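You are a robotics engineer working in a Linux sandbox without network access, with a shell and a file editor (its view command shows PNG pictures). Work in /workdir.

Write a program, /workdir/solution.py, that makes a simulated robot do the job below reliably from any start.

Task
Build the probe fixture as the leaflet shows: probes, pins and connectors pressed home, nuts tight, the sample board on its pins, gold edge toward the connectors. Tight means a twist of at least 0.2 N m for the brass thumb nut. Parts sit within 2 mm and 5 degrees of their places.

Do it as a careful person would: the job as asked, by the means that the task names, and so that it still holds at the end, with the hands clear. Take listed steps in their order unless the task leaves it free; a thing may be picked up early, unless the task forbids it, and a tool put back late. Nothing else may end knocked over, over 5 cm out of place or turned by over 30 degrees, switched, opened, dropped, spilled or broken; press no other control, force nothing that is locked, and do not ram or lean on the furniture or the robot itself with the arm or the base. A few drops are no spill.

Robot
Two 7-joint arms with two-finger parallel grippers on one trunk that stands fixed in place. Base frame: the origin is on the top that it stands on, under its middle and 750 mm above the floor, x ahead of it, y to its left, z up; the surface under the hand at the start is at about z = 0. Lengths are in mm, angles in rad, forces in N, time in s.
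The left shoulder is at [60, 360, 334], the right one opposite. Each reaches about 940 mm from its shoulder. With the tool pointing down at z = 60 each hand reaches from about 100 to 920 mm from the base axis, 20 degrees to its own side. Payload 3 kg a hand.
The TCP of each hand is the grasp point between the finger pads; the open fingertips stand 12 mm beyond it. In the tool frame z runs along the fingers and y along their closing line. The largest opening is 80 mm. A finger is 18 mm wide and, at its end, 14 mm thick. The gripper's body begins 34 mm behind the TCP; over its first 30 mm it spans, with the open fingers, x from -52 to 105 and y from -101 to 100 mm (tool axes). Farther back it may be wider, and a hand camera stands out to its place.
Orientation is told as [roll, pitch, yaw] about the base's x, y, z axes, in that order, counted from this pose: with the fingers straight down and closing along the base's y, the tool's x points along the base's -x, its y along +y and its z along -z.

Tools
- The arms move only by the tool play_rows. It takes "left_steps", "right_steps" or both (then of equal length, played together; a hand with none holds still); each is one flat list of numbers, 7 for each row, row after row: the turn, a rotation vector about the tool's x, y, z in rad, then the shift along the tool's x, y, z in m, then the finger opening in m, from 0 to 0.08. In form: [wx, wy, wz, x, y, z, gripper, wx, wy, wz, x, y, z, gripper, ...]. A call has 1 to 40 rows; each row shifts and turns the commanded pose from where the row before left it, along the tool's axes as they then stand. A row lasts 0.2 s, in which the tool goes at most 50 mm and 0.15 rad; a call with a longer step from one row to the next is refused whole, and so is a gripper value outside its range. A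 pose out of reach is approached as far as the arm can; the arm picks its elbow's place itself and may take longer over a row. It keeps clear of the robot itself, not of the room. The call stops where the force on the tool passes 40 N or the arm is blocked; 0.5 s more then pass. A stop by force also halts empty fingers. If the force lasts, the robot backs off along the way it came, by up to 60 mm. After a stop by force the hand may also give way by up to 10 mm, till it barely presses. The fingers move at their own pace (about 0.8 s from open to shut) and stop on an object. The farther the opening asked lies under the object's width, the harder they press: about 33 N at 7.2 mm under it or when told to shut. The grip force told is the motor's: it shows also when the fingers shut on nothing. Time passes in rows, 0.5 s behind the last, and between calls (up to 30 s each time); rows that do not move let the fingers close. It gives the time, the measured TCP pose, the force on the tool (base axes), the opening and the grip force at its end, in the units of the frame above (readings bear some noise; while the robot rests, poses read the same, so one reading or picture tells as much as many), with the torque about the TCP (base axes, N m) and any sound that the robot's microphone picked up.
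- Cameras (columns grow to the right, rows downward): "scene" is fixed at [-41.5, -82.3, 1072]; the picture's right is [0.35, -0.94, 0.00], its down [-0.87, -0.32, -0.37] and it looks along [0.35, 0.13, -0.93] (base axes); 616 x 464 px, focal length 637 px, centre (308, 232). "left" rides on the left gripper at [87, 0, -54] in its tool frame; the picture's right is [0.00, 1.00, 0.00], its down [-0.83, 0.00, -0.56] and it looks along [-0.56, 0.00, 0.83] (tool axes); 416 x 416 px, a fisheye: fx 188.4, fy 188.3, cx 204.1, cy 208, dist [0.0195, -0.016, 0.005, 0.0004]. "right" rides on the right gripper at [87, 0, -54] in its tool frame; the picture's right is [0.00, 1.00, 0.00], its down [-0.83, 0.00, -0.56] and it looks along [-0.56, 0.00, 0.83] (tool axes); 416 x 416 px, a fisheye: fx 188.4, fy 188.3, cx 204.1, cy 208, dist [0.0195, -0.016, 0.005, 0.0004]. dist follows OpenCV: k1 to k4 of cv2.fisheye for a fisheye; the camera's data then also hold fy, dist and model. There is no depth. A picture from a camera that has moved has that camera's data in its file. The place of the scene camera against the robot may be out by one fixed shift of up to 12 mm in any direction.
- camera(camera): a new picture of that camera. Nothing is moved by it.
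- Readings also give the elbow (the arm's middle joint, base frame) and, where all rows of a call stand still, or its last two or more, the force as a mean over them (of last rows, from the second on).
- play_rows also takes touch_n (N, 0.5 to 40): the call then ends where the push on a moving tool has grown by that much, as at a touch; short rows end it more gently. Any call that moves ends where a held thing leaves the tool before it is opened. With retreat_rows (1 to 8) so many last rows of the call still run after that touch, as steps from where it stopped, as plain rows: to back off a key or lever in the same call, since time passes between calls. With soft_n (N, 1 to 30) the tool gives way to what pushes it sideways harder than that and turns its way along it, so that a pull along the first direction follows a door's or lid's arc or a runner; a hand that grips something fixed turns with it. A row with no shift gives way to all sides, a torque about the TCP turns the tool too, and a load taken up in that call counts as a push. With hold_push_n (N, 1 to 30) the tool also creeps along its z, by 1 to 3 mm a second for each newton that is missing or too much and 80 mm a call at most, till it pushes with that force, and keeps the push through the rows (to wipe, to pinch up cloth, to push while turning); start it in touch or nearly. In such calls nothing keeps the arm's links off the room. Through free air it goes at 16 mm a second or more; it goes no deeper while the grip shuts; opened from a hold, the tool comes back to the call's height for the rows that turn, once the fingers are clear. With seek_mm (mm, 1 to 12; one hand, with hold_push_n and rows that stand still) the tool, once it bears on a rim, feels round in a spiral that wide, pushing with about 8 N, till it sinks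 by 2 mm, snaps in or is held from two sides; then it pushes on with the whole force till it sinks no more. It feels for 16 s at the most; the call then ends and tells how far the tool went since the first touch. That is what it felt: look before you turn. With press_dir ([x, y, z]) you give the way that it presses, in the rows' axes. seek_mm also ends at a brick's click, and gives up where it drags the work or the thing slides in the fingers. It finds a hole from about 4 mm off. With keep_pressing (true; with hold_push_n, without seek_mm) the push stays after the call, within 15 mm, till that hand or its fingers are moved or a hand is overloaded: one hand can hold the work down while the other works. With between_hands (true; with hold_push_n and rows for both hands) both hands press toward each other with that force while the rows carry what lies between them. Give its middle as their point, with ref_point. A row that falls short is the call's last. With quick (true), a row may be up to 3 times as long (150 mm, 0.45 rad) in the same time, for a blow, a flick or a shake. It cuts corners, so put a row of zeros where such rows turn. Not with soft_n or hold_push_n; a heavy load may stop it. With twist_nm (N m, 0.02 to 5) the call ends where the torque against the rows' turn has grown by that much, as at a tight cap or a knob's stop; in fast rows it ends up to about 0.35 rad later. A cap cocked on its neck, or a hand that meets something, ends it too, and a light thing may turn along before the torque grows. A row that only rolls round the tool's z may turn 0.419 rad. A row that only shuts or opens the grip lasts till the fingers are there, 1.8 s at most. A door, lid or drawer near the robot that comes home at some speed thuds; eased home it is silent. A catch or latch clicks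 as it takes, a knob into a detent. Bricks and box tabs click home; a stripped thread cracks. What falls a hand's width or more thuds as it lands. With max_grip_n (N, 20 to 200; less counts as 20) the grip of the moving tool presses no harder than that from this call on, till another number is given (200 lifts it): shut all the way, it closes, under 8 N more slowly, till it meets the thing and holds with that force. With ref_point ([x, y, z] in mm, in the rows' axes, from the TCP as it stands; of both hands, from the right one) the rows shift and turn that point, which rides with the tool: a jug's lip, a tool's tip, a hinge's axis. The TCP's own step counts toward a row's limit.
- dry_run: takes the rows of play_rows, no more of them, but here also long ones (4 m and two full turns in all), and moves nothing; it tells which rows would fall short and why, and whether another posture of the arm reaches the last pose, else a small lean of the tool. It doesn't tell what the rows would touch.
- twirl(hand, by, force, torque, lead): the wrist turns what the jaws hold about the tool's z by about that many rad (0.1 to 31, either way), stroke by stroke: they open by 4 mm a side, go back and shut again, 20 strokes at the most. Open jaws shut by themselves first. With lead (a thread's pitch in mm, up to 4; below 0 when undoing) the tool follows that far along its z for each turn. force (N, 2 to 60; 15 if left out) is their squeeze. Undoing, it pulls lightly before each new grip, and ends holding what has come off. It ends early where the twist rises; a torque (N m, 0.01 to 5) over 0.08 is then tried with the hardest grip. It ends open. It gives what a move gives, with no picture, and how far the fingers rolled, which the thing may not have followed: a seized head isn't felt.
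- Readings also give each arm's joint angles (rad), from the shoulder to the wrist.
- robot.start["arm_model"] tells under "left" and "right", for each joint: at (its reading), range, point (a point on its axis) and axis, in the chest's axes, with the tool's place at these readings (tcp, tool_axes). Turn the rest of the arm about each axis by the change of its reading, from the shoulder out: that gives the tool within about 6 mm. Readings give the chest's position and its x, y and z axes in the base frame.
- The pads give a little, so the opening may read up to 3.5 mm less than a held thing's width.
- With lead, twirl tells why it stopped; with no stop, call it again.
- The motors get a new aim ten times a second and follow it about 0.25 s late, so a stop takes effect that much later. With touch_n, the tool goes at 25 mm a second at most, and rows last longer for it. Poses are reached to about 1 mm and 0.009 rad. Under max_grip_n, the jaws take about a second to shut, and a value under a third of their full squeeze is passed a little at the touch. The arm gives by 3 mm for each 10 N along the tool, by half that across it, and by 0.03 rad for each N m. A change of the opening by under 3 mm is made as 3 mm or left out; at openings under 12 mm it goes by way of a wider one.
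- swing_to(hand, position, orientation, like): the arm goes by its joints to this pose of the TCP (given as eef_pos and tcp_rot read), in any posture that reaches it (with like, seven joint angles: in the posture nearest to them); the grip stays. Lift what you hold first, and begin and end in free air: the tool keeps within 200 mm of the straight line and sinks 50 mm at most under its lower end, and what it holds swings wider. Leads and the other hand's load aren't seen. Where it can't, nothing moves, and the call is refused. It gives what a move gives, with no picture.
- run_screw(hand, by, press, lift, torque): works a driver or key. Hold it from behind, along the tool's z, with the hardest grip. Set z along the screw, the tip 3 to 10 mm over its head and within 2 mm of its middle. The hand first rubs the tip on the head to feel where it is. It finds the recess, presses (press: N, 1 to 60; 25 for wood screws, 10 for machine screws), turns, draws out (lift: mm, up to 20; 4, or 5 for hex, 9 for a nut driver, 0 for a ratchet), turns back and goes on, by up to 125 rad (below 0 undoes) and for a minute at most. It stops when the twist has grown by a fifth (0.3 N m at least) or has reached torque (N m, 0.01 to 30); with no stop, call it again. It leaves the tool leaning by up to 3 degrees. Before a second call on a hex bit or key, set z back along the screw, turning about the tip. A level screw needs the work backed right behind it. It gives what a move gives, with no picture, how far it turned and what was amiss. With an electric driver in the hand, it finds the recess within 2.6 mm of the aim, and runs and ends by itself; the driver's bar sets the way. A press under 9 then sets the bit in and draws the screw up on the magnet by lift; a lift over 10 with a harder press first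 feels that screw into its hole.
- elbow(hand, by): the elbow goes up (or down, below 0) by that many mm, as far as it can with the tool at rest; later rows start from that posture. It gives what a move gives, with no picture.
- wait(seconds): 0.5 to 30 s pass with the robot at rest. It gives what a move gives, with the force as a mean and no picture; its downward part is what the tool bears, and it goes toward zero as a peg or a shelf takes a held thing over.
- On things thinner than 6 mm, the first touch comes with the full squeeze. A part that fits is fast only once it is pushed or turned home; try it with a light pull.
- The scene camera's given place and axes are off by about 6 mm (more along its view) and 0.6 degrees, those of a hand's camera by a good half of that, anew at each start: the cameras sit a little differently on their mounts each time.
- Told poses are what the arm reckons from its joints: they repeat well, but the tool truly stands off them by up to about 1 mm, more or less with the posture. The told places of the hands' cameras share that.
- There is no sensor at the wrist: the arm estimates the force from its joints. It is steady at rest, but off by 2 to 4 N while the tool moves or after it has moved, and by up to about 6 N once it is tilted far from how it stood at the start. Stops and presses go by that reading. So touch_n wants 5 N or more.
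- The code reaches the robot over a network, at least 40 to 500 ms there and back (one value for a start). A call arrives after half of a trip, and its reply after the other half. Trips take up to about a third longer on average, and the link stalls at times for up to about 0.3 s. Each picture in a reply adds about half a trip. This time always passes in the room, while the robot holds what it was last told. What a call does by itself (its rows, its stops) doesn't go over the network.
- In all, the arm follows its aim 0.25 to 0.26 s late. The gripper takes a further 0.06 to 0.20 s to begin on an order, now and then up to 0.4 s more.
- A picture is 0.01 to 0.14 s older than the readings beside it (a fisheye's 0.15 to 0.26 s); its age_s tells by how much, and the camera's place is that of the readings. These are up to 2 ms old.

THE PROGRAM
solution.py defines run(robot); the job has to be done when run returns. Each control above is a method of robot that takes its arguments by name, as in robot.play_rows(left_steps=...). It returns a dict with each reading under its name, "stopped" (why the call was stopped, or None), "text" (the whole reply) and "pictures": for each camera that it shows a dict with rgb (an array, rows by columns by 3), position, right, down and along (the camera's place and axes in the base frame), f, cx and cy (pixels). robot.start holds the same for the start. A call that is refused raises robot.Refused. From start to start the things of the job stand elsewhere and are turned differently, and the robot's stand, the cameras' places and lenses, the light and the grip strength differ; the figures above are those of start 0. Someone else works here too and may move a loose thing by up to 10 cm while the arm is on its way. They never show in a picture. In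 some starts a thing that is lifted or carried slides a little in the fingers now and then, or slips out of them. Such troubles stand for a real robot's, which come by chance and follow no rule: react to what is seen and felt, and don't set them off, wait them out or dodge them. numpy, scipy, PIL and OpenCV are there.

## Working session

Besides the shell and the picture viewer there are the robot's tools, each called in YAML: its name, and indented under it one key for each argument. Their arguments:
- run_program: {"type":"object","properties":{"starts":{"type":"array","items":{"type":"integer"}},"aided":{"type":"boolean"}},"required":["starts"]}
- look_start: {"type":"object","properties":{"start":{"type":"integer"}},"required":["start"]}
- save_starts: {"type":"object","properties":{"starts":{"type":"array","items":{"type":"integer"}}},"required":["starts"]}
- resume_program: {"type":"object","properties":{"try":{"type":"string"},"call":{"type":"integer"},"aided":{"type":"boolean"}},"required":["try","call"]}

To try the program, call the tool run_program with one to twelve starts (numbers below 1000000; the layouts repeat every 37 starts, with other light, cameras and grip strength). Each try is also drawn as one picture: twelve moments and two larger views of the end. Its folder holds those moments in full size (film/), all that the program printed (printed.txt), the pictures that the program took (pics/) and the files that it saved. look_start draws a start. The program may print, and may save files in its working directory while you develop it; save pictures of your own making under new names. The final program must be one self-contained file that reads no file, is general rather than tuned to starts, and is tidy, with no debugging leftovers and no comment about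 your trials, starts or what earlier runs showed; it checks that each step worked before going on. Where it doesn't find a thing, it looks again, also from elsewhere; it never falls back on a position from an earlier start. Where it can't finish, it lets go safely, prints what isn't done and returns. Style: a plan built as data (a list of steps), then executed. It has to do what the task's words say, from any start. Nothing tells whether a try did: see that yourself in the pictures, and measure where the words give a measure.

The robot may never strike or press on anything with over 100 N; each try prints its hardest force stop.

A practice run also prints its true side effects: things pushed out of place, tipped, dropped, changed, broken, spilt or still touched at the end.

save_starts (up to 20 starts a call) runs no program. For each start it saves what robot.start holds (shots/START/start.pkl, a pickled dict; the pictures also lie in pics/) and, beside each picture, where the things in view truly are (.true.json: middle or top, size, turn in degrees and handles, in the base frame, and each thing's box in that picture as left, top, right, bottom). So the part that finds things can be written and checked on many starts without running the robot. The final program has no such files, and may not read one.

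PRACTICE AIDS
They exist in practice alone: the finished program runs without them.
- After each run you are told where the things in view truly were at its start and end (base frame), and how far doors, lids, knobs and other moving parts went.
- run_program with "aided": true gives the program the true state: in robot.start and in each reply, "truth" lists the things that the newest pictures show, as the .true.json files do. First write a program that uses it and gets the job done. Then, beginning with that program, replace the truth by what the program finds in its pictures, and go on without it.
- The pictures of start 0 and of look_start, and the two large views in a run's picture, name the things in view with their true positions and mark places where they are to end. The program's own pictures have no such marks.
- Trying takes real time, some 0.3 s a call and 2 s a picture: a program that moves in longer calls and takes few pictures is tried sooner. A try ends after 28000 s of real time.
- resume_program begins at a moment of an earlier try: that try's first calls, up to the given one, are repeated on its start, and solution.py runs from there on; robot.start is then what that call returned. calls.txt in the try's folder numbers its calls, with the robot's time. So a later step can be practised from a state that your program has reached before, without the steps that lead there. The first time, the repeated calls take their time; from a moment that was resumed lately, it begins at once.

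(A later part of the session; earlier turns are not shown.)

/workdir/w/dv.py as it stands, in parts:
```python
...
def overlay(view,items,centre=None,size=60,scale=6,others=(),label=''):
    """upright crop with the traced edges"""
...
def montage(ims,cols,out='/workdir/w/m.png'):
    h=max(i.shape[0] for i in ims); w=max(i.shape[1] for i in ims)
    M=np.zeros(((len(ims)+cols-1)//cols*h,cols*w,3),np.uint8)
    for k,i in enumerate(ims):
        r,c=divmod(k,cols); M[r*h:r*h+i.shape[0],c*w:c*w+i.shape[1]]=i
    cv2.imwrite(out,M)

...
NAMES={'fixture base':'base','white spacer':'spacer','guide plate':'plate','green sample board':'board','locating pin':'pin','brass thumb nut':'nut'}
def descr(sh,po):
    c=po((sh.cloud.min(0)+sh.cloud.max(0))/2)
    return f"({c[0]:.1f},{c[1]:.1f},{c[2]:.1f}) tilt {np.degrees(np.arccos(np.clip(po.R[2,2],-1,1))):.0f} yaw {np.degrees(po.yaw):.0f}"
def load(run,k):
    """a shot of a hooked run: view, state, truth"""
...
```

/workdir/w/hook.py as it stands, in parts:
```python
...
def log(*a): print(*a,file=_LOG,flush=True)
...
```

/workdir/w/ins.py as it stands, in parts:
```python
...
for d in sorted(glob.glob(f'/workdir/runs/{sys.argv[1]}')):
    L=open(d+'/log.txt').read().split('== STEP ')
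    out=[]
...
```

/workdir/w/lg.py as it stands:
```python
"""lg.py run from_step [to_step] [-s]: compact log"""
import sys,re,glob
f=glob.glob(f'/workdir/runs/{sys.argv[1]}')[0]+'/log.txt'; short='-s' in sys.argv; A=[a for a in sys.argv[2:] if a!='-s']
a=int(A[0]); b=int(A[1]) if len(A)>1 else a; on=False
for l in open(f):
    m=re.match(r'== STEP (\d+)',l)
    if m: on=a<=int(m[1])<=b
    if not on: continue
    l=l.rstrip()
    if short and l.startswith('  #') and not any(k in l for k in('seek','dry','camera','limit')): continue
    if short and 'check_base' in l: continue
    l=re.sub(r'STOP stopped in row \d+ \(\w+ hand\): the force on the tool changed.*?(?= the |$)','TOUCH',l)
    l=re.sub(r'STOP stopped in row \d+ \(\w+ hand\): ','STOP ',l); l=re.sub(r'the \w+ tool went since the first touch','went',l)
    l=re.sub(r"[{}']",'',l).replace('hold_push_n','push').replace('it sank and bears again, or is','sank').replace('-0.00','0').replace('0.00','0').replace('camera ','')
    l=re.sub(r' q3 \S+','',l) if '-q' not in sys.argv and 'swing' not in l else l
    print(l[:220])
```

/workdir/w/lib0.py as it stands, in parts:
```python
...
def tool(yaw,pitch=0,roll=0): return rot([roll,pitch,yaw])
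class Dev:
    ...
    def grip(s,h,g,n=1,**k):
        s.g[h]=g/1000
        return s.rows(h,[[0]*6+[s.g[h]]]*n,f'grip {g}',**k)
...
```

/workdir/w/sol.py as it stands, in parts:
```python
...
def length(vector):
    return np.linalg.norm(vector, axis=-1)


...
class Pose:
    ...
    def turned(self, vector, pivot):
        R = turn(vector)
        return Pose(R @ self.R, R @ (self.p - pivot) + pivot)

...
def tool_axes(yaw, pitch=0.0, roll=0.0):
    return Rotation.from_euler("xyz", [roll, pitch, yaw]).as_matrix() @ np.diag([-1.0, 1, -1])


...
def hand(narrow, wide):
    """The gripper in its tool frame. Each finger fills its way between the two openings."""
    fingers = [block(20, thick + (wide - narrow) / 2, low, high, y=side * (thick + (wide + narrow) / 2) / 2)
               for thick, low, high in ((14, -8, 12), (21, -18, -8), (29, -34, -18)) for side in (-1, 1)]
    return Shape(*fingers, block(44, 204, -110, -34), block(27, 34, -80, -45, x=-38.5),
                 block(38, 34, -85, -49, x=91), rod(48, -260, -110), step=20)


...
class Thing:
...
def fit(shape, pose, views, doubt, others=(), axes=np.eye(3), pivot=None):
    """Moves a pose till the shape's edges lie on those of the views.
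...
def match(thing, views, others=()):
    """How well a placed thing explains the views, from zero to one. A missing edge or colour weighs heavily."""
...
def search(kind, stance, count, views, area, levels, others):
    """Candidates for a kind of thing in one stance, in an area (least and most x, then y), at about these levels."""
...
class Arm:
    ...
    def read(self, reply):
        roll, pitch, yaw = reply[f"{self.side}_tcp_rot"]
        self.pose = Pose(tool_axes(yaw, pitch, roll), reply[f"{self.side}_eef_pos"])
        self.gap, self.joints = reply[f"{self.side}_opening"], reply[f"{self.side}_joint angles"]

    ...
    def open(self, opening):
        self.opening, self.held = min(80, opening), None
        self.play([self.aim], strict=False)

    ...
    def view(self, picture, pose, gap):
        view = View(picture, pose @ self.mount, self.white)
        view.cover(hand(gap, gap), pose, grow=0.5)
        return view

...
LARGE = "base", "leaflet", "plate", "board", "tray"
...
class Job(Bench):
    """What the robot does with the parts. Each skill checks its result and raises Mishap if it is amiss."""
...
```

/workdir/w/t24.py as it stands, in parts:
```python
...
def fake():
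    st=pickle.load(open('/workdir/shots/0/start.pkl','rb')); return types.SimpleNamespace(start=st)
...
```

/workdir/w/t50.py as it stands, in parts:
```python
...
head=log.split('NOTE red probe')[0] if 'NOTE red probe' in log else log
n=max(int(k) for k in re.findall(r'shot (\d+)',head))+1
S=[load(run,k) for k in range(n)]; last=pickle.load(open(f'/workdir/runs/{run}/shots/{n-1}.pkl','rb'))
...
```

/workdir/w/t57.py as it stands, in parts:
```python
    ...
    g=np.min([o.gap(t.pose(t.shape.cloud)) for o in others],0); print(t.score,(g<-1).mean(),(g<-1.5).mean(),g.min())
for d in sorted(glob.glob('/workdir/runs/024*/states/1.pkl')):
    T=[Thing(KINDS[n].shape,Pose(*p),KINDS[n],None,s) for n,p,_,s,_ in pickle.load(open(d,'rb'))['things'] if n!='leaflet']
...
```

```bash
cd /workdir/w && cat > t60.py <<'E'
"""check_hold hypotheses for a shot"""
from dv import *
ims=[]
for a in sys.argv[1:]:
    run,k=a.split(':'); s=load(run,int(k)); thing,tool,view=s.held,s.tool,s.view
    views,fingers=[view.bare],[Thing(hand(s.grip.width+1,s.grip.width+1),tool)]; R=[]
    for slide,swing in product((0,3,6,9,-3,-6),(0,0.12,-0.12,0.25,-0.25)):
        moved=bool(slide or swing); doubt=[2e-4*thing.shape.radius,0.03,0.01,1,0.4]
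        pose=thing.pose.turned(swing*tool.R[:,1],tool.p)+-slide*Z
        pose=fit(thing.shape,pose,views,[*doubt,0.3+moved],fingers,tool.R,tool.p)
        R.append((match(replace(thing,pose=pose),views,fingers),slide,swing,pose))
    for sc,sl,sw,po in [R[0]]+sorted(R,key=lambda r:-r[0])[:4]: print(a,round(sc,2),sl,sw,descr(thing.shape,po))
    for r in (R[0],max(R[1:],key=lambda r:r[0])): ims.append(overlay(view.bare,[(thing.shape,r[3])],thing.middle,size=60,scale=4,others=fingers,label=f'{a} {r[0]:.2f}'))
montage(ims,3 if len(ims)>4 else 2)
E
python3 t60.py 026_start3:51 026_start3:52 026_start3:53; python3 lg.py 026_start20 10 10 | grep -v -E "check_base|dry" | cut -c1-170 | sed -n 51,60p
```

```text
026_start3:51 0.41 0 0 (375.0,149.9,145.4) tilt 1 yaw -22
026_start3:51 0.43 -3 0 (373.6,150.5,147.0) tilt 1 yaw -22
026_start3:51 0.41 0 0 (375.0,149.9,145.4) tilt 1 yaw -22
026_start3:51 0.4 0 0.25 (371.8,151.2,144.6) tilt 14 yaw -22
026_start3:51 0.39 3 0.25 (370.8,151.5,142.5) tilt 13 yaw -22
026_start3:52 0.37 0 0 (374.2,149.9,70.4) tilt 0 yaw -22
026_start3:52 0.43 3 0.25 (370.2,151.5,67.5) tilt 13 yaw -22
026_start3:52 0.37 0 0.25 (371.2,151.0,69.6) tilt 13 yaw -22
026_start3:52 0.37 0 0 (374.2,149.9,70.4) tilt 0 yaw -22
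026_start3:52 0.35 6 0.25 (371.0,151.4,65.5) tilt 13 yaw -22
026_start3:53 0.39 0 0 (375.0,149.9,67.8) tilt 0 yaw -22
026_start3:53 0.39 0 0 (375.0,149.9,67.8) tilt 0 yaw -22
026_start3:53 0.36 -3 -0.12 (376.8,149.0,70.7) tilt 7 yaw -22
026_start3:53 0.36 -3 0 (375.2,149.7,70.4) tilt 0 yaw -22
026_start3:53 0.34 0 -0.12 (376.6,149.2,68.8) tilt 6 yaw -22
  #343 744s r 9r touch_n: 6 (246.7,119.7,72.6) (0,-0.21,0) F (0,-0,2) Mz0.03 o33.4 g29 q7 1.88 TOUCH
  #344 747s r 17r touch_n: 30 (246.2,118.5,72.5) (0,-0.21,0) F (-2,-1,4) Mz-0.11 o33.4 g29 q7 1.88 STOP the force on the tool change
  #345 754s r 8r push: 26, seek_mm: 6 (248.7,119.6,64.6) (0,-0.23,0) F (0,1,2) Mz-0.15 o33.4 g29 q7 1.91 STOP it sank and bears again, or i went: [2.7, 1.1, -7.9] heard: 
  #346 755s r 2r  (248.8,119.6,64.6) (0,-0.22,0) F (4,1,-1) Mz-0.04 o33.4 g29 q7 1.90
  #347 757s r 1r  (248.8,119.6,64.5) (0,-0.22,0) F (-0,0,-0) Mz-0.06 o40.3 g0 q7 1.90
  #348 758s r 4r  (246.5,119.2,114.8) (0,-0.21,0) F (-0,1,1) Mz-0.20 o40.3 g0 q7 1.76
  #349 758s right shot 65
   as_seen: green connector 0.74 (248.7,119.3,51.6) t0.3 y90.2
   as_seen: green connector 0.73 (248.6,119.3,51.8) t0.3 y90.3
   as_seen: green connector 0.13 (248.5,119.3,57.4) t0.0 y90.0
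```

View /workdir/w/m.png

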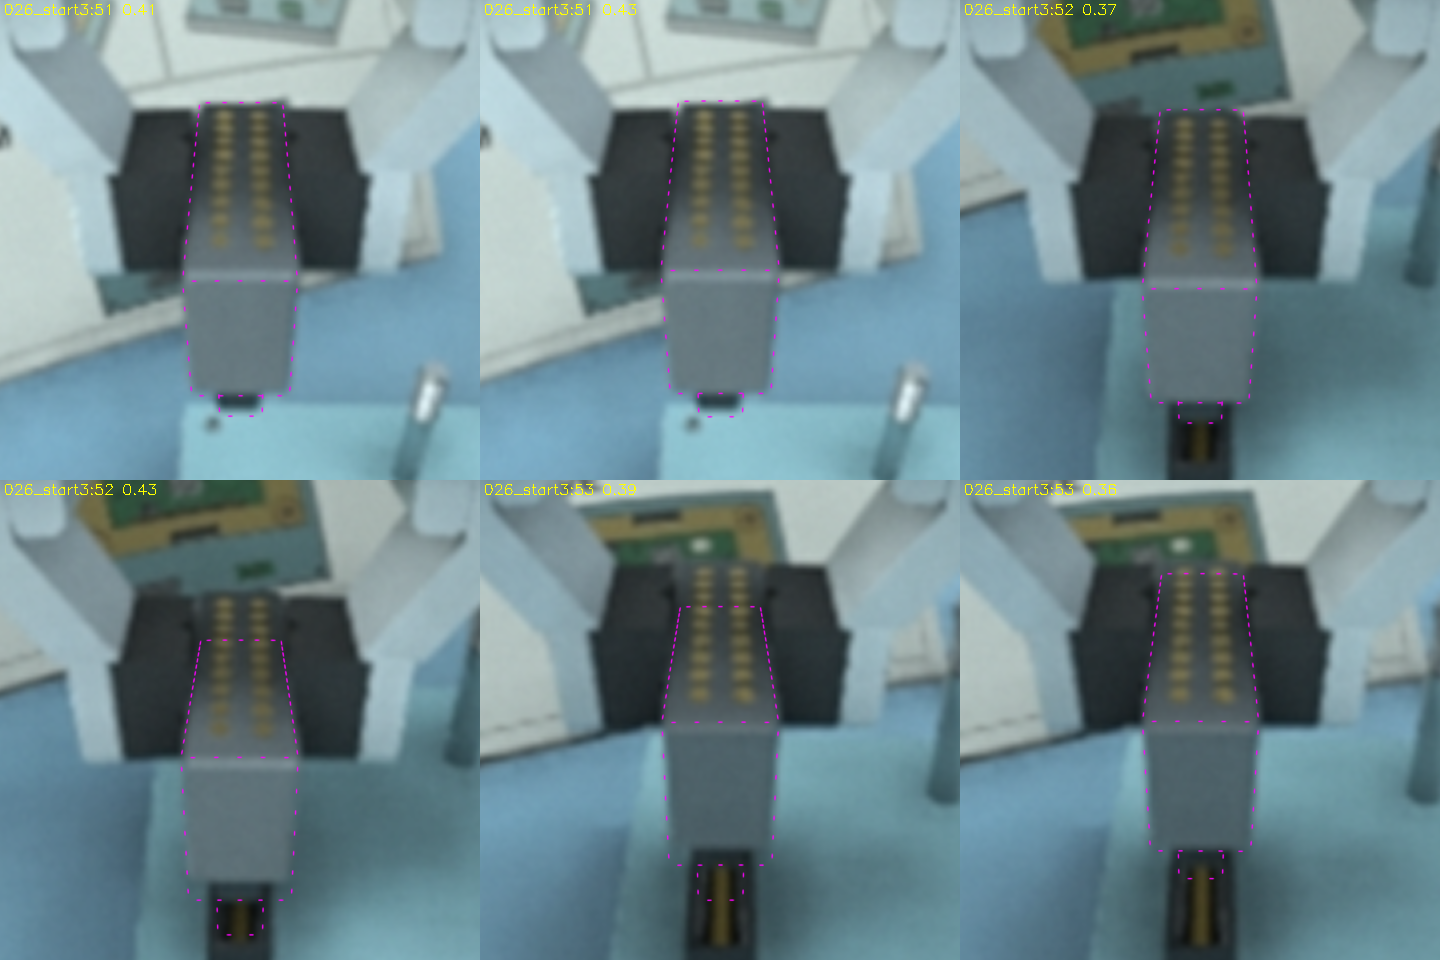

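```bash
cd /workdir/w && cat > t61.py <<'E'
"""all in-hand hypotheses with truth -> hyp.pkl"""
from dv import *
import re
out=[]
for d in sorted(glob.glob('/workdir/runs/026*')+glob.glob('/workdir/runs/024*')):
    run=d.split('/')[-1]; L=open(d+'/log.txt').read().split('\n')
    for i,l in enumerate(L[:-1]):
        m=re.search(r'shot (\d+)',l)
        if not(m and L[i+1].startswith('HOLD') and 'TRUE' in L[i+1]): continue
        s=load(run,int(m[1])); thing,tool,view=s.held,s.tool,s.view
        T=[u for u in s.truth if NAMES.get(u['name'],u['name'])==thing.kind.name]; u=min(T,key=lambda u:length(np.array(u['centre'])-thing.middle))
        if length(np.array(u['centre'])-thing.middle)>20: continue
        views,fingers=[view.bare],[Thing(hand(s.grip.width+1,s.grip.width+1),tool)]; R=[]; sh=thing.shape
        for slide,swing in product((0,3,6,9,-3,-6),[0] if thing.kind.round else (0,0.12,-0.12,0.25,-0.25)):
            moved=bool(slide or swing); doubt=[0,0,0,0.2,0.3] if thing.kind.round else [2e-4*sh.radius,0.03,0.01,1,0.4]
            pose=thing.pose.turned(swing*tool.R[:,1],tool.p)+-slide*Z
            for _ in range(1+(thing.kind.name in LARGE)): pose=fit(sh,pose,views,[*doubt,0.3+moved],fingers,tool.R,tool.p)
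            c=pose((sh.cloud.min(0)+sh.cloud.max(0))/2)
            R.append((match(replace(thing,pose=pose),views,fingers),slide,swing,c[2]-u['centre'][2]-(1.2 if thing.kind.name in LARGE else 0),np.degrees(np.arccos(min(1,pose.R[2,2])))-u['tilt']))
        out.append((run,int(m[1]),thing.kind.name,np.array(R)))
pickle.dump(out,open('hyp.pkl','wb')); print(len(out))
E
OMP_NUM_THREADS=1 timeout 560 python3 t61.py; cat > t62.py <<'E'
import pickle,numpy as np
H=pickle.load(open('hyp.pkl','rb'))
def bad(r): return abs(r[3])>2.3 or abs(r[4])>5
print('cases',len(H),'unmoved bad',sum(bad(R[0]) for *_,R in H))
for name,f in dict(a05=lambda R:R[:,0]-.05*((R[:,1]!=0)|(R[:,2]!=0)),a08=lambda R:R[:,0]-.08*((R[:,1]!=0)|(R[:,2]!=0)),b=lambda R:R[:,0]-.05*(R[:,1]!=0)-.05*(R[:,2]!=0),c=lambda R:R[:,0]-.05*(R[:,1]!=0)-.4*abs(R[:,2]),d=lambda R:R[:,0]-.04*(R[:,1]>0)-.07*(R[:,1]<0)-.08*(R[:,2]!=0),e=lambda R:R[:,0]*(1-.2*((R[:,1]!=0)|(R[:,2]!=0)))).items():
    B=[(run[1:3]+run[9:],k,n[:7],*np.round(R[f(R).argmax()],2)[1:].tolist()) for run,k,n,R in H if bad(R[f(R).argmax()])]
    print(name,len(B),B if name in('a05','d') else '')
E
python3 t62.py
```

```text
613
cases 613 unmoved bad 65
a05 58 [('2412', 86, 'plate', 0.0, 0.0, 4.28, -42.66), ('242', 80, 'pin', 0.0, 0.0, -8.37, 0.17), ('242', 81, 'pin', -6.0, 0.0, -8.68, -4.77), ('242', 84, 'pin', 0.0, 0.0, 0.79, -5.67), ('242', 85, 'pin', 0.0, 0.0, 1.24, -6.0), ('242', 86, 'pin', -6.0, 0.0, 6.23, -5.79), ('242', 87, 'pin', 0.0, 0.0, 6.51, -5.79), ('242', 88, 'pin', 0.0, 0.0, 5.9, -5.89), ('242', 89, 'pin', 0.0, 0.0, 6.28, -5.63), ('2420', 61, 'pin', 0.0, 0.0, -13.74, -1.69), ('2420', 62, 'pin', 0.0, 0.0, -13.41, -1.76), ('2420', 63, 'pin', 9.0, 0.0, -23.35, -1.84), ('2420', 67, 'pin', 0.0, 0.0, -17.04, -2.87), ('2420', 68, 'pin', 0.0, 0.0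, -16.44, -2.71), ('2420', 69, 'pin', 0.0, 0.0, -17.47, -2.76), ('2420', 70, 'pin', 0.0, 0.0, -17.64, -3.83), ('243', 67, 'spacer', 0.0, 0.0, 1.41, -90.21), ('243', 69, 'spacer', 0.0, 0.0, -0.01, -179.69), ('243', 70, 'spacer', 0.0, 0.0, -0.47, -179.69), ('246', 37, 'blue pr', -3.0, 0.0, 2.33, 0.41), ('246', 79, 'spacer', 0.0, 0.0, 0.82, -90.03), ('246', 81, 'spacer', 0.0, 0.0, 0.73, -178.48), ('246', 82, 'spacer', 0.0, 0.0, 0.87, -179.83), ('248', 61, 'pin', 0.0, 0.0, -13.58, -7.17), ('248', 62, 'pin', -6.0, 0.0, -8.8, -8.89), ('248', 63, 'pin', -6.0, 0.0, -2.44, -8.35), ('248', 64, 'pin', 0.0, 0.0, -1.88, -8.82), ('248', 65, 'pin', 0.0, 0.0, -1.53, -9.0), ('248', 66, 'pin', 0.0, 0.0, -1.78, -8.79), ('248', 67, 'pin', 0.0, 0.0, -2.12, -9.84), ('248', 68, 'pin', 0.0, 0.0, -2.38, -9.89), ('248', 69, 'pin', 0.0, 0.0, -2.32, -9.38), ('248', 70, 'pin', 0.0, 0.0, -2.29, -9.84), ('248', 71, 'pin', 0.0, 0.0, -2.45, -9.26), ('248', 72, 'pin', 0.0, 0.0, -1.82, -10.84), ('248', 73, 'pin', 0.0, 0.0, -1.67, -9.69), ('248', 74, 'pin', 0.0, 0.0, -1.65, -10.89), ('248', 75, 'pin', 0.0, 0.0, -2.24, -10.58), ('249', 31, 'blue pr', 0.0, 0.0, -1.97, -19.89), ('249', 32, 'blue pr', 0.0, 0.0, -4.31, -28.84), ('249', 77, 'grey co', 0.0, 0.25, 1.8, 10.57), ('249', 110, 'spacer', 0.0, 0.0, 1.21, -84.81), ('249', 112, 'spacer', 0.0, 0.0, -0.81, -175.89), ('249', 113, 'spacer', 0.0, 0.0, -0.38, -175.89), ('262', 55, 'grey co', 0.0, 0.0, 2.68, 0.23), ('263', 52, 'grey co', 3.0, 0.25, -2.48, 11.29), ('263', 53, 'grey co', 0.0, 0.0, -3.16, -11.64), ('263', 54, 'grey co', 0.0, 0.0, -2.39, -10.48), ('263', 80, 'spacer', 0.0, 0.0, 0.67, -89.92), ('263', 82, 'spacer', 0.0, 0.0, 0.24, -178.84), ('263', 83, 'spacer', 0.0, 0.0, -0.54, -178.84), ('266', 70, 'spacer', 0.0, 0.0, 0.79, -90.09), ('266', 72, 'spacer',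 0.0, 0.0, -0.03, -179.69), ('266', 73, 'spacer', 0.0, 0.0, 0.65, -179.79), ('269', 58, 'grey co', 0.0, 0.0, 2.48, 1.74), ('269', 87, 'spacer', 0.0, 0.0, 0.23, -89.09), ('269', 89, 'spacer', 0.0, 0.0, 0.01, -178.74), ('269', 90, 'spacer', 0.0, 0.0, 0.13, -178.64)]
a08 58 
b 57 
c 57 
d 58 [('2412', 86, 'plate', 0.0, 0.0, 4.28, -42.66), ('242', 80, 'pin', 0.0, 0.0, -8.37, 0.17), ('242', 81, 'pin', 0.0, 0.0, -13.91, -4.77), ('242', 82, 'pin', 0.0, 0.0, -7.73, -4.87), ('242', 84, 'pin', 0.0, 0.0, 0.79, -5.67), ('242', 85, 'pin', 0.0, 0.0, 1.24, -6.0), ('242', 86, 'pin', 0.0, 0.0, 0.85, -5.79), ('242', 87, 'pin', 0.0, 0.0, 6.51, -5.79), ('242', 88, 'pin', 0.0, 0.0, 5.9, -5.89), ('242', 89, 'pin', 0.0, 0.0, 6.28, -5.63), ('2420', 61, 'pin', 0.0, 0.0, -13.74, -1.69), ('2420', 62, 'pin', 0.0, 0.0, -13.41, -1.76), ('2420', 63, 'pin', 9.0, 0.0, -23.35, -1.84), ('2420', 67, 'pin', 9.0, 0.0, -26.38, -2.87), ('2420', 68, 'pin', 0.0, 0.0, -16.44, -2.71), ('2420', 69, 'pin', 0.0, 0.0, -17.47, -2.76), ('2420', 70, 'pin', 0.0, 0.0, -17.64, -3.83), ('243', 67, 'spacer', 0.0, 0.0, 1.41, -90.21), ('243', 69, 'spacer', 0.0, 0.0, -0.01, -179.69), ('243', 70, 'spacer', 0.0, 0.0, -0.47, -179.69), ('246', 79, 'spacer', 0.0, 0.0, 0.82, -90.03), ('246', 81, 'spacer', 0.0, 0.0, 0.73, -178.48), ('246', 82, 'spacer', 0.0, 0.0, 0.87, -179.83), ('248', 61, 'pin', 0.0, 0.0, -13.58, -7.17), ('248', 62, 'pin', 0.0, 0.0, -14.34, -8.89), ('248', 63, 'pin', -6.0, 0.0, -2.44, -8.35), ('248', 64, 'pin', 0.0, 0.0, -1.88, -8.82), ('248', 65, 'pin', 0.0, 0.0, -1.53, -9.0), ('248', 66, 'pin', 0.0, 0.0, -1.78, -8.79), ('248', 67, 'pin', 0.0, 0.0, -2.12, -9.84), ('248', 68, 'pin', 0.0, 0.0, -2.38, -9.89), ('248', 69, 'pin', 0.0, 0.0, -2.32, -9.38), ('248', 70, 'pin', 0.0, 0.0, -2.29, -9.84), ('248', 71, 'pin', 0.0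, 0.0, -2.45, -9.26), ('248', 72, 'pin', 0.0, 0.0, -1.82, -10.84), ('248', 73, 'pin', 0.0, 0.0, -1.67, -9.69), ('248', 74, 'pin', 0.0, 0.0, -1.65, -10.89), ('248', 75, 'pin', 0.0, 0.0, -2.24, -10.58), ('249', 31, 'blue pr', 0.0, 0.0, -1.97, -19.89), ('249', 32, 'blue pr', 0.0, 0.0, -4.31, -28.84), ('249', 77, 'grey co', 0.0, 0.25, 1.8, 10.57), ('249', 110, 'spacer', 0.0, 0.0, 1.21, -84.81), ('249', 112, 'spacer', 0.0, 0.0, -0.81, -175.89), ('249', 113, 'spacer', 0.0, 0.0, -0.38, -175.89), ('262', 55, 'grey co', 0.0, 0.0, 2.68, 0.23), ('2626', 38, 'blue pr', 3.0, 0.0, -2.42, 0.2), ('263', 53, 'grey co', 0.0, 0.0, -3.16, -11.64), ('263', 54, 'grey co', 0.0, 0.0, -2.39, -10.48), ('263', 80, 'spacer', 0.0, 0.0, 0.67, -89.92), ('263', 82, 'spacer', 0.0, 0.0, 0.24, -178.84), ('263', 83, 'spacer', 0.0, 0.0, -0.54, -178.84), ('266', 70, 'spacer', 0.0, 0.0, 0.79, -90.09), ('266', 72, 'spacer', 0.0, 0.0, -0.03, -179.69), ('266', 73, 'spacer', 0.0, 0.0, 0.65, -179.79), ('269', 58, 'grey co', 0.0, 0.0, 2.48, 1.74), ('269', 87, 'spacer', 0.0, 0.0, 0.23, -89.09), ('269', 89, 'spacer', 0.0, 0.0, 0.01, -178.74), ('269', 90, 'spacer', 0.0, 0.0, 0.13, -178.64)]
e 57 
```

```bash
cd /workdir/w && for r in 9 10 20; do python3 lg.py 026_start$r 0 20 -s | grep -E "STEP|MISHAP|REFUS|WAY" | cut -c1-160 | awk '/STEP/{s=$0;w="";next}/WAY/{w=$0;next}{if(s){print s; s=""} if(w)print w; print}' | head -12; done; python3 lg.py 026_start9 9 10 | grep -B14 "get hold" | cut -c1-170
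```

```text
== STEP 9 the grey connector at (-45, -66) after call 239 at 572s
WAY 17.9 grey connector (369.6,-174.4,15.0) t90.0 y-78.2 | l c5.8 g2.8 w28 t0 z22 play7 | r c1.7 g2.7 w44 t15 z65 play7 HANDOVER
MISHAP the fingers didnt get hold of the grey connector
== STEP 10 the green connector at (45, -66) after call 297 at 752s
WAY 24.6 green connector (450.8,-201.6,14.3) t87.0 y32.6 | r c7.6 g0.0SNATCH w30 t8 z22 play4 | RELAY
MISHAP the green connector was laid where it can be gripped better
== STEP 9 the grey connector at (-45, -66) after call 270 at 546s
WAY 25.9 grey connector (401.6,-68.4,14.3) t90.0 y68.4 | r c8.9 g0.0SNATCH w30 t2 z22 play4 | RELAY
MISHAP the grey connector was laid where it can be gripped better
== STEP 14 the spacer at (-86, 58) after call 417 at 992s
WAY 2.4 spacer (422.3,-23.4,22.1) t0.0 y-12.8 | r c0.8 g0.8 w17 t15 z35 play13 | r c0.8 g0.8 w17 t15 z62 play7
MISHAP the spacer isnt where it was
== STEP 19 the nut at (-86, 58) after call 674 at 1561s
WAY 15.4 nut (334.9,-109.6,15.3) t0.0 y-1.2 | r c0.4 g0.0 w25 t0 z23 play13 | RELAY
MISHAP the nut was laid where it can be gripped better
WAY 15.0 nut (142.4,-13.0,8.8) t0.0 y-2.0 | r c0.0 g0.0 w25 t0 z17 play13 | RELAY
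MISHAP the nut was laid where it can be gripped better
WAY 15.0 nut (141.9,-11.3,8.5) t0.0 y-157.8 | r c0.0 g0.0 w25 t0 z16 play13 | RELAY
== STEP 9 the grey connector at (-45, -66) after call 253 at 432s
WAY 20.5 grey connector (457.3,-16.4,9.6) t98.9 y88.2 | l c11.8 g3.0 w44 t6 z16 play7 | r c0.9 g0.0 w13 t0 z62 play7 HANDOVER
MISHAP the right arm doesnt reach the place in that posture
WAY 20.5 grey connector (457.3,-16.4,9.6) t98.9 y88.2 | l c11.8 g3.0 w44 t6 z16 play7 | r c0.9 g0.0 w13 t0 z62 play7 HANDOVER
MISHAP the right arm doesnt reach the place in that posture
== STEP 15 the plate at (0, 20) after call 438 at 995s
WAY 9.4 plate (276.2,517.7,27.3) t0.0 y-2.5 | l c6.2 g1.6 w10 t30 z39 play13 | l c1.6 g1.6 w10 t30 z85 play7
MISHAP the base isnt where it was
== STEP 16 the nut at (-86, -18) after call 462 at 1037s
WAY 1.7 nut (335.0,-10.2,16.0) t0.0 y-4.6 | r c0.5 g0.0 w25 t0 z24 play13 | r c1.2 g0.0 w25 t0 z85 play7
MISHAP the nut slipped out of the fingers
== STEP 9 the grey connector at (-45, -66) after call 239 at 572s
WAY 17.9 grey connector (369.6,-174.4,15.0) t90.0 y-78.2 | l c5.8 g2.8 w28 t0 z22 play7 | r c1.7 g2.7 w44 t15 z65 play7 HANDOVER
  #241 588s l 14r  (369.5,-174.6,76.3) (0.01,0,-1.36) F (-1,-0,1) Mz0.13 o35.3 g0 q7 -0.04
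  #242 588s left shot 52
   grasp: grey connector 0.67 (369.3,-173.8,15.0) t90.2 y101.7 TRUE (369,-174,14) t90 y102
  #243 592s l 4r touch_n: 6 (369.4,-173.7,54.5) (0.01,0,-1.36) F (-1,-1,1) Mz0.35 o35.3 g0 q7 -0.03
  #244 594s l 5r touch_n: 6 (369.0,-174.7,34.6) (0.01,0,-1.37) F (-1,0,2) Mz0.14 o35.3 g0 q7 -0.02 TOUCH
  #245 596s l 3r touch_n: 6 (369.4,-174.7,34.6) (0.01,0,-1.36) F (0,0,1) Mz0.16 o35.3 g0 q7 -0.02 TOUCH
  #246 597s l 1r  (370.2,-173.9,34.3) (0.01,0,-1.36) F (0,0,0) Mz0.20 o35.3 g0 q7 -0.02
  #247 599s l 4r  (369.7,-173.5,77.4) (0.01,0,-1.36) F (-0,-0,-0) Mz0.35 o35.3 g0 q7 -0.04
MISHAP the fingers didnt get hold of the grey connector
```

```bash
cd /workdir/w && cat > t63.py <<'E'
from t24 import *
import re
job=Job(fake()); A={'r':job.arms[0],'l':job.arms[1]}; D=[]
for d in sorted(glob.glob('/workdir/runs/026*')+glob.glob('/workdir/runs/024*')):
    for l in open(d+'/log.txt'):
        m=re.match(r"  #\d+ \d+s(?: cpu\d+)? ([lr]) \d+r (\{.*?\})? ?\(([-\d.,]+)\) \(([-\d.,]+)\).*q3 ([-\d.]+)",l)
        if not m or 'touch_n' not in l: continue
        arm=A[m[1]]; p=np.array(eval(m[3])); r=eval(m[4]); R=tool_axes(r[2],r[1],r[0]); down=R[:,2]
        w=p+np.linspace(0,max(0,160-p[2]),4)[:,None]*Z-207*down-arm.shoulder
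        sp=np.hypot(w@down,length(np.cross(w,down))-88).min()
        D.append((sp,'out of reach' in l,abs(float(m[5]))))
D=np.array(D)
for a in range(170,300,10):
    k=(D[:,0]>=a)&(D[:,0]<a+10)
    if k.any(): print(a,k.sum(),int(D[k,1].sum()),'q3 med %.2f max %.2f'%(np.median(D[k,2]),D[k,2].max()))
k=D[:,0]>=300; print(k.sum(),D[k,1].sum())
E
python3 t63.py; cat nuts.py | head -30; python3 nuts.py '026*' | cut -c1-200 | head -50
```

```text
190 4 0 q3 med 2.48 max 2.62
200 7 3 q3 med 1.25 max 2.06
210 21 0 q3 med 0.27 max 2.06
220 39 0 q3 med 0.34 max 1.18
230 31 0 q3 med 0.22 max 2.57
240 41 0 q3 med 0.36 max 2.48
250 56 0 q3 med 0.18 max 2.63
260 103 0 q3 med 0.12 max 1.21
270 57 0 q3 med 0.12 max 0.88
280 96 0 q3 med 0.15 max 1.96
290 43 0 q3 med 0.12 max 0.64
940 0.0
import sys,re,glob,numpy as np
for d in sorted(glob.glob(f'/workdir/runs/{sys.argv[1]}')):
    for blk in open(d+'/log.txt').read().split('== STEP ')[1:]:
        k=int(blk.split()[0])
        if not 16<=k<=19: continue
        prev=None; tot=0; s=''; q3=0
        for l in blk.split('\n'):
            if l.startswith('MISHAP'): s+=' !'
            if 'check_seat: nut' in l and tot>1 and 'z' not in s[-8:]: s+=' z'+l.split(',')[2].split(')')[0]
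            m=re.match(r"  #\d+ \d+s(?: cpu\d+)? (\w) \d+r (\{.*?\})? ?\((.*?)\) \((.*?)\) F \((.*?)\) Mz(\S+) o(\S+) g(\S+) q7 (\S+) q3 (\S+)",l)
            if not m: continue
            yaw=eval(m[4])[2]
            if m[2] and 'twist' in m[2]:
                a=(prev-yaw+0.3)%(2*np.pi)-0.3; tot+=a; q3=max(q3,abs(float(m[10])))
                if 'STOP' in l or '0.23' in m[2]: s+=f" {'c' if '0.23' in m[2] else 'S'}{'' if 'STOP' in l else '-'}({a:.1f},{mz}>{m[6]})@{tot:.0f}"
            prev=yaw; mz=m[6]; g=m[8] if float(m[8])>5 else locals().get('g')
        print(d.split('_')[-1],k,f'g{g} q3 {q3:.1f}',s[:230])
start10 16 g34 q3 0.8  S(3.0,-0.09>-0.13)@35 c(0.0,-0.02>-0.02)@35 c(0.0,0.05>0.00)@35
start10 17 g34 q3 0.5  S(3.1,-0.04>-0.25)@35 c(0.0,0.01>-0.11)@35 c(0.0,0.07>-0.10)@35
start10 18 g35 q3 0.4  S(2.8,-0.12>0.03)@35 c(0.3,-0.07>-0.19)@35 c(0.0,0.04>-0.10)@35
start10 19 g34 q3 0.0  ! ! ! ! ! ! ! ! ! ! ! !
start12 16 g26 q3 0.5  S(0.5,0.06>0.19)@36 c(0.4,-0.01>0.14)@36 c(0.4,0.04>0.06)@36
start12 17 g25 q3 0.3  S(2.6,0.06>0.24)@19 c-(0.6,0.17>0.22)@19 S(0.2,-0.02>0.25)@35 c-(0.6,0.22>0.10)@36 S(0.9,0.11>0.15)@40 c(0.2,0.07>0.14)@40 c(0.2,-0.05>-0.10)@40
start12 18 g26 q3 0.4  S(3.0,0.01>-0.02)@35 c-(0.6,0.13>0.15)@36 S(2.7,0.16>0.20)@38 c-(0.6,0.25>0.32)@39 S(0.2,-0.04>0.06)@39 c(0.3,0.01>-0.07)@39 c(0.4,0.01>-0.01)@40
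start12 19 g26 q3 0.8  S(0.3,0.05>0.21)@36 c(0.3,0.04>-0.09)@36 c(0.3,0.12>0.07)@36
start2 16 g30 q3 0.7  S(3.2,-0.01>-0.07)@35 c(0.0,-0.01>-0.01)@35 c-(0.6,0.07>0.07)@36 S(0.0,-0.07>-0.08)@39 c(0.0,-0.11>-0.11)@39 c(0.0,-0.14>0.09)@39
start2 17 g30 q3 0.7  S(2.5,-0.28>-0.11)@31 c-(0.6,-0.08>-0.02)@32 S(0.1,-0.11>-0.19)@35 c(0.1,-0.15>-0.22)@35 c(0.1,-0.12>-0.13)@35
start2 18 g30 q3 0.5  S(0.2,-0.23>-0.10)@35 c(0.1,-0.24>-0.04)@35 c(0.1,-0.14>-0.08)@36
start2 19 g30 q3 0.0  ! ! ! ! ! ! ! ! ! ! ! !
start20 16 g29 q3 0.7  ! S(0.2,-0.08>-0.02)@35 c(0.2,-0.07>-0.07)@36 c(0.1,0.00>-0.24)@36
start20 17 g29 q3 0.5  S(0.3,-0.15>-0.11)@35 c(0.3,-0.06>-0.20)@36 c(0.3,-0.14>-0.19)@36
start20 18 g28 q3 0.7  S(3.2,-0.11>-0.30)@35 c(0.1,0.02>-0.26)@35 c(0.1,-0.10>-0.13)@35
start20 19 g29 q3 0.3  S(3.1,-0.11>-0.15)@35 c(0.0,-0.07>-0.21)@35 c(0.0,0.05>-0.02)@35
start26 16 g29 q3 0.6  S(1.1,-0.18>-0.19)@37 c(0.0,-0.01>-0.10)@37 c(0.0,-0.26>-0.31)@37
start26 17 g30 q3 0.5  ! ! ! ! ! ! ! ! S(0.7,-0.04>-0.01)@36 c(0.3,0.06>-0.11)@36 c(0.2,-0.07>-0.20)@36
start26 18 g30 q3 0.5  S(0.3,-0.04>-0.11)@35 c(0.3,-0.12>0.26)@36 c(0.3,0.01>-0.01)@36
start26 19 g30 q3 0.8  S(0.4,-0.19>0.02)@36 c(0.0,-0.03>-0.09)@36 c(0.0,0.02>-0.23)@36
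start3 16 g39 q3 0.8  S(1.7,-0.18>0.07)@11 c-(0.6,-0.05>0.06)@12 S(3.2,-0.16>0.08)@34 c-(0.6,0.08>0.21)@35 S(3.0,0.20>-0.01)@38 c(0.0,-0.07>-0.27)@38 c(0.0,-0.13>-0.01)@38
start3 17 g38 q3 0.7  S(2.2,-0.20>-0.08)@12 c(0.3,-0.07>-0.06)@12 c-(0.6,-0.15>0.02)@13 S(1.0,0.02>0.26)@36 c(0.4,0.17>0.12)@37 c(0.0,-0.05>-0.07)@37
start3 18 g38 q3 0.4  S(2.0,-0.23>0.01)@5 c-(0.6,-0.11>0.03)@6 S(0.8,-0.23>0.11)@19 c-(0.6,-0.06>-0.06)@20 S(1.3,-0.23>-0.10)@31 c-(0.6,-0.10>0.06)@31 S(3.2,-0.09>0.06)@35 c(0.0,-0.06>0.00)@35 c(0.0,-
start3 19 g38 q3 0.7  S(3.2,0.23>0.02)@35 c(0.0,0.21>0.02)@35 c(0.0,0.01>-0.05)@35
start5 16 g38 q3 1.0  S(3.2,0.00>0.17)@35 c(0.0,0.09>0.04)@35 c(0.0,0.00>-0.18)@35
start5 17 g38 q3 0.5  ! S(2.6,0.05>0.26)@35 c(0.0,0.17>0.04)@35 c(0.0,-0.02>0.09)@35
start5 18 g38 q3 0.0  ! ! ! ! ! ! ! !
start6 16 g33 q3 0.5  S(1.3,-0.03>0.20)@33 c-(0.6,0.15>0.03)@34 S(1.0,-0.08>0.23)@35 c(0.1,0.06>-0.12)@35 c(0.0,-0.02>-0.12)@35
start6 17 g33 q3 0.4  S(2.9,0.13>0.29)@35 c(0.2,-0.07>-0.20)@35 c(0.3,-0.07>-0.16)@35
start6 18 g33 q3 0.4  S(1.3,0.02>0.05)@37 c(0.1,-0.13>-0.12)@37 c(0.3,0.09>0.03)@38
start6 19 g33 q3 0.5  S(2.8,-0.03>0.13)@35 c(0.1,-0.01>-0.05)@35 c(0.1,-0.03>-0.10)@35
start9 16 g28 q3 0.6  S(3.2,-0.05>-0.02)@35 c(0.0,0.02>-0.02)@35 c(0.0,-0.01>0.09)@35
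start9 17 g28 q3 0.4  S(3.2,-0.07>-0.02)@35 c-(0.6,0.00>0.09)@36 c(0.1,-0.15>-0.07)@42 c(0.1,-0.03>-0.03)@42 c(0.1,-0.10>-0.20)@42
start9 18 g28 q3 0.4  S(0.7,-0.32>-0.01)@10 c-(0.6,-0.08>0.09)@11 S(2.3,-0.02>0.06)@36 c(0.2,-0.11>-0.29)@36 c(0.2,-0.19>-0.18)@36
start9 19 g27 q3 0.4  S(0.6,-0.12>0.08)@36 c(0.0,-0.07>-0.10)@36 c(0.0,-0.04>0.10)@36
```

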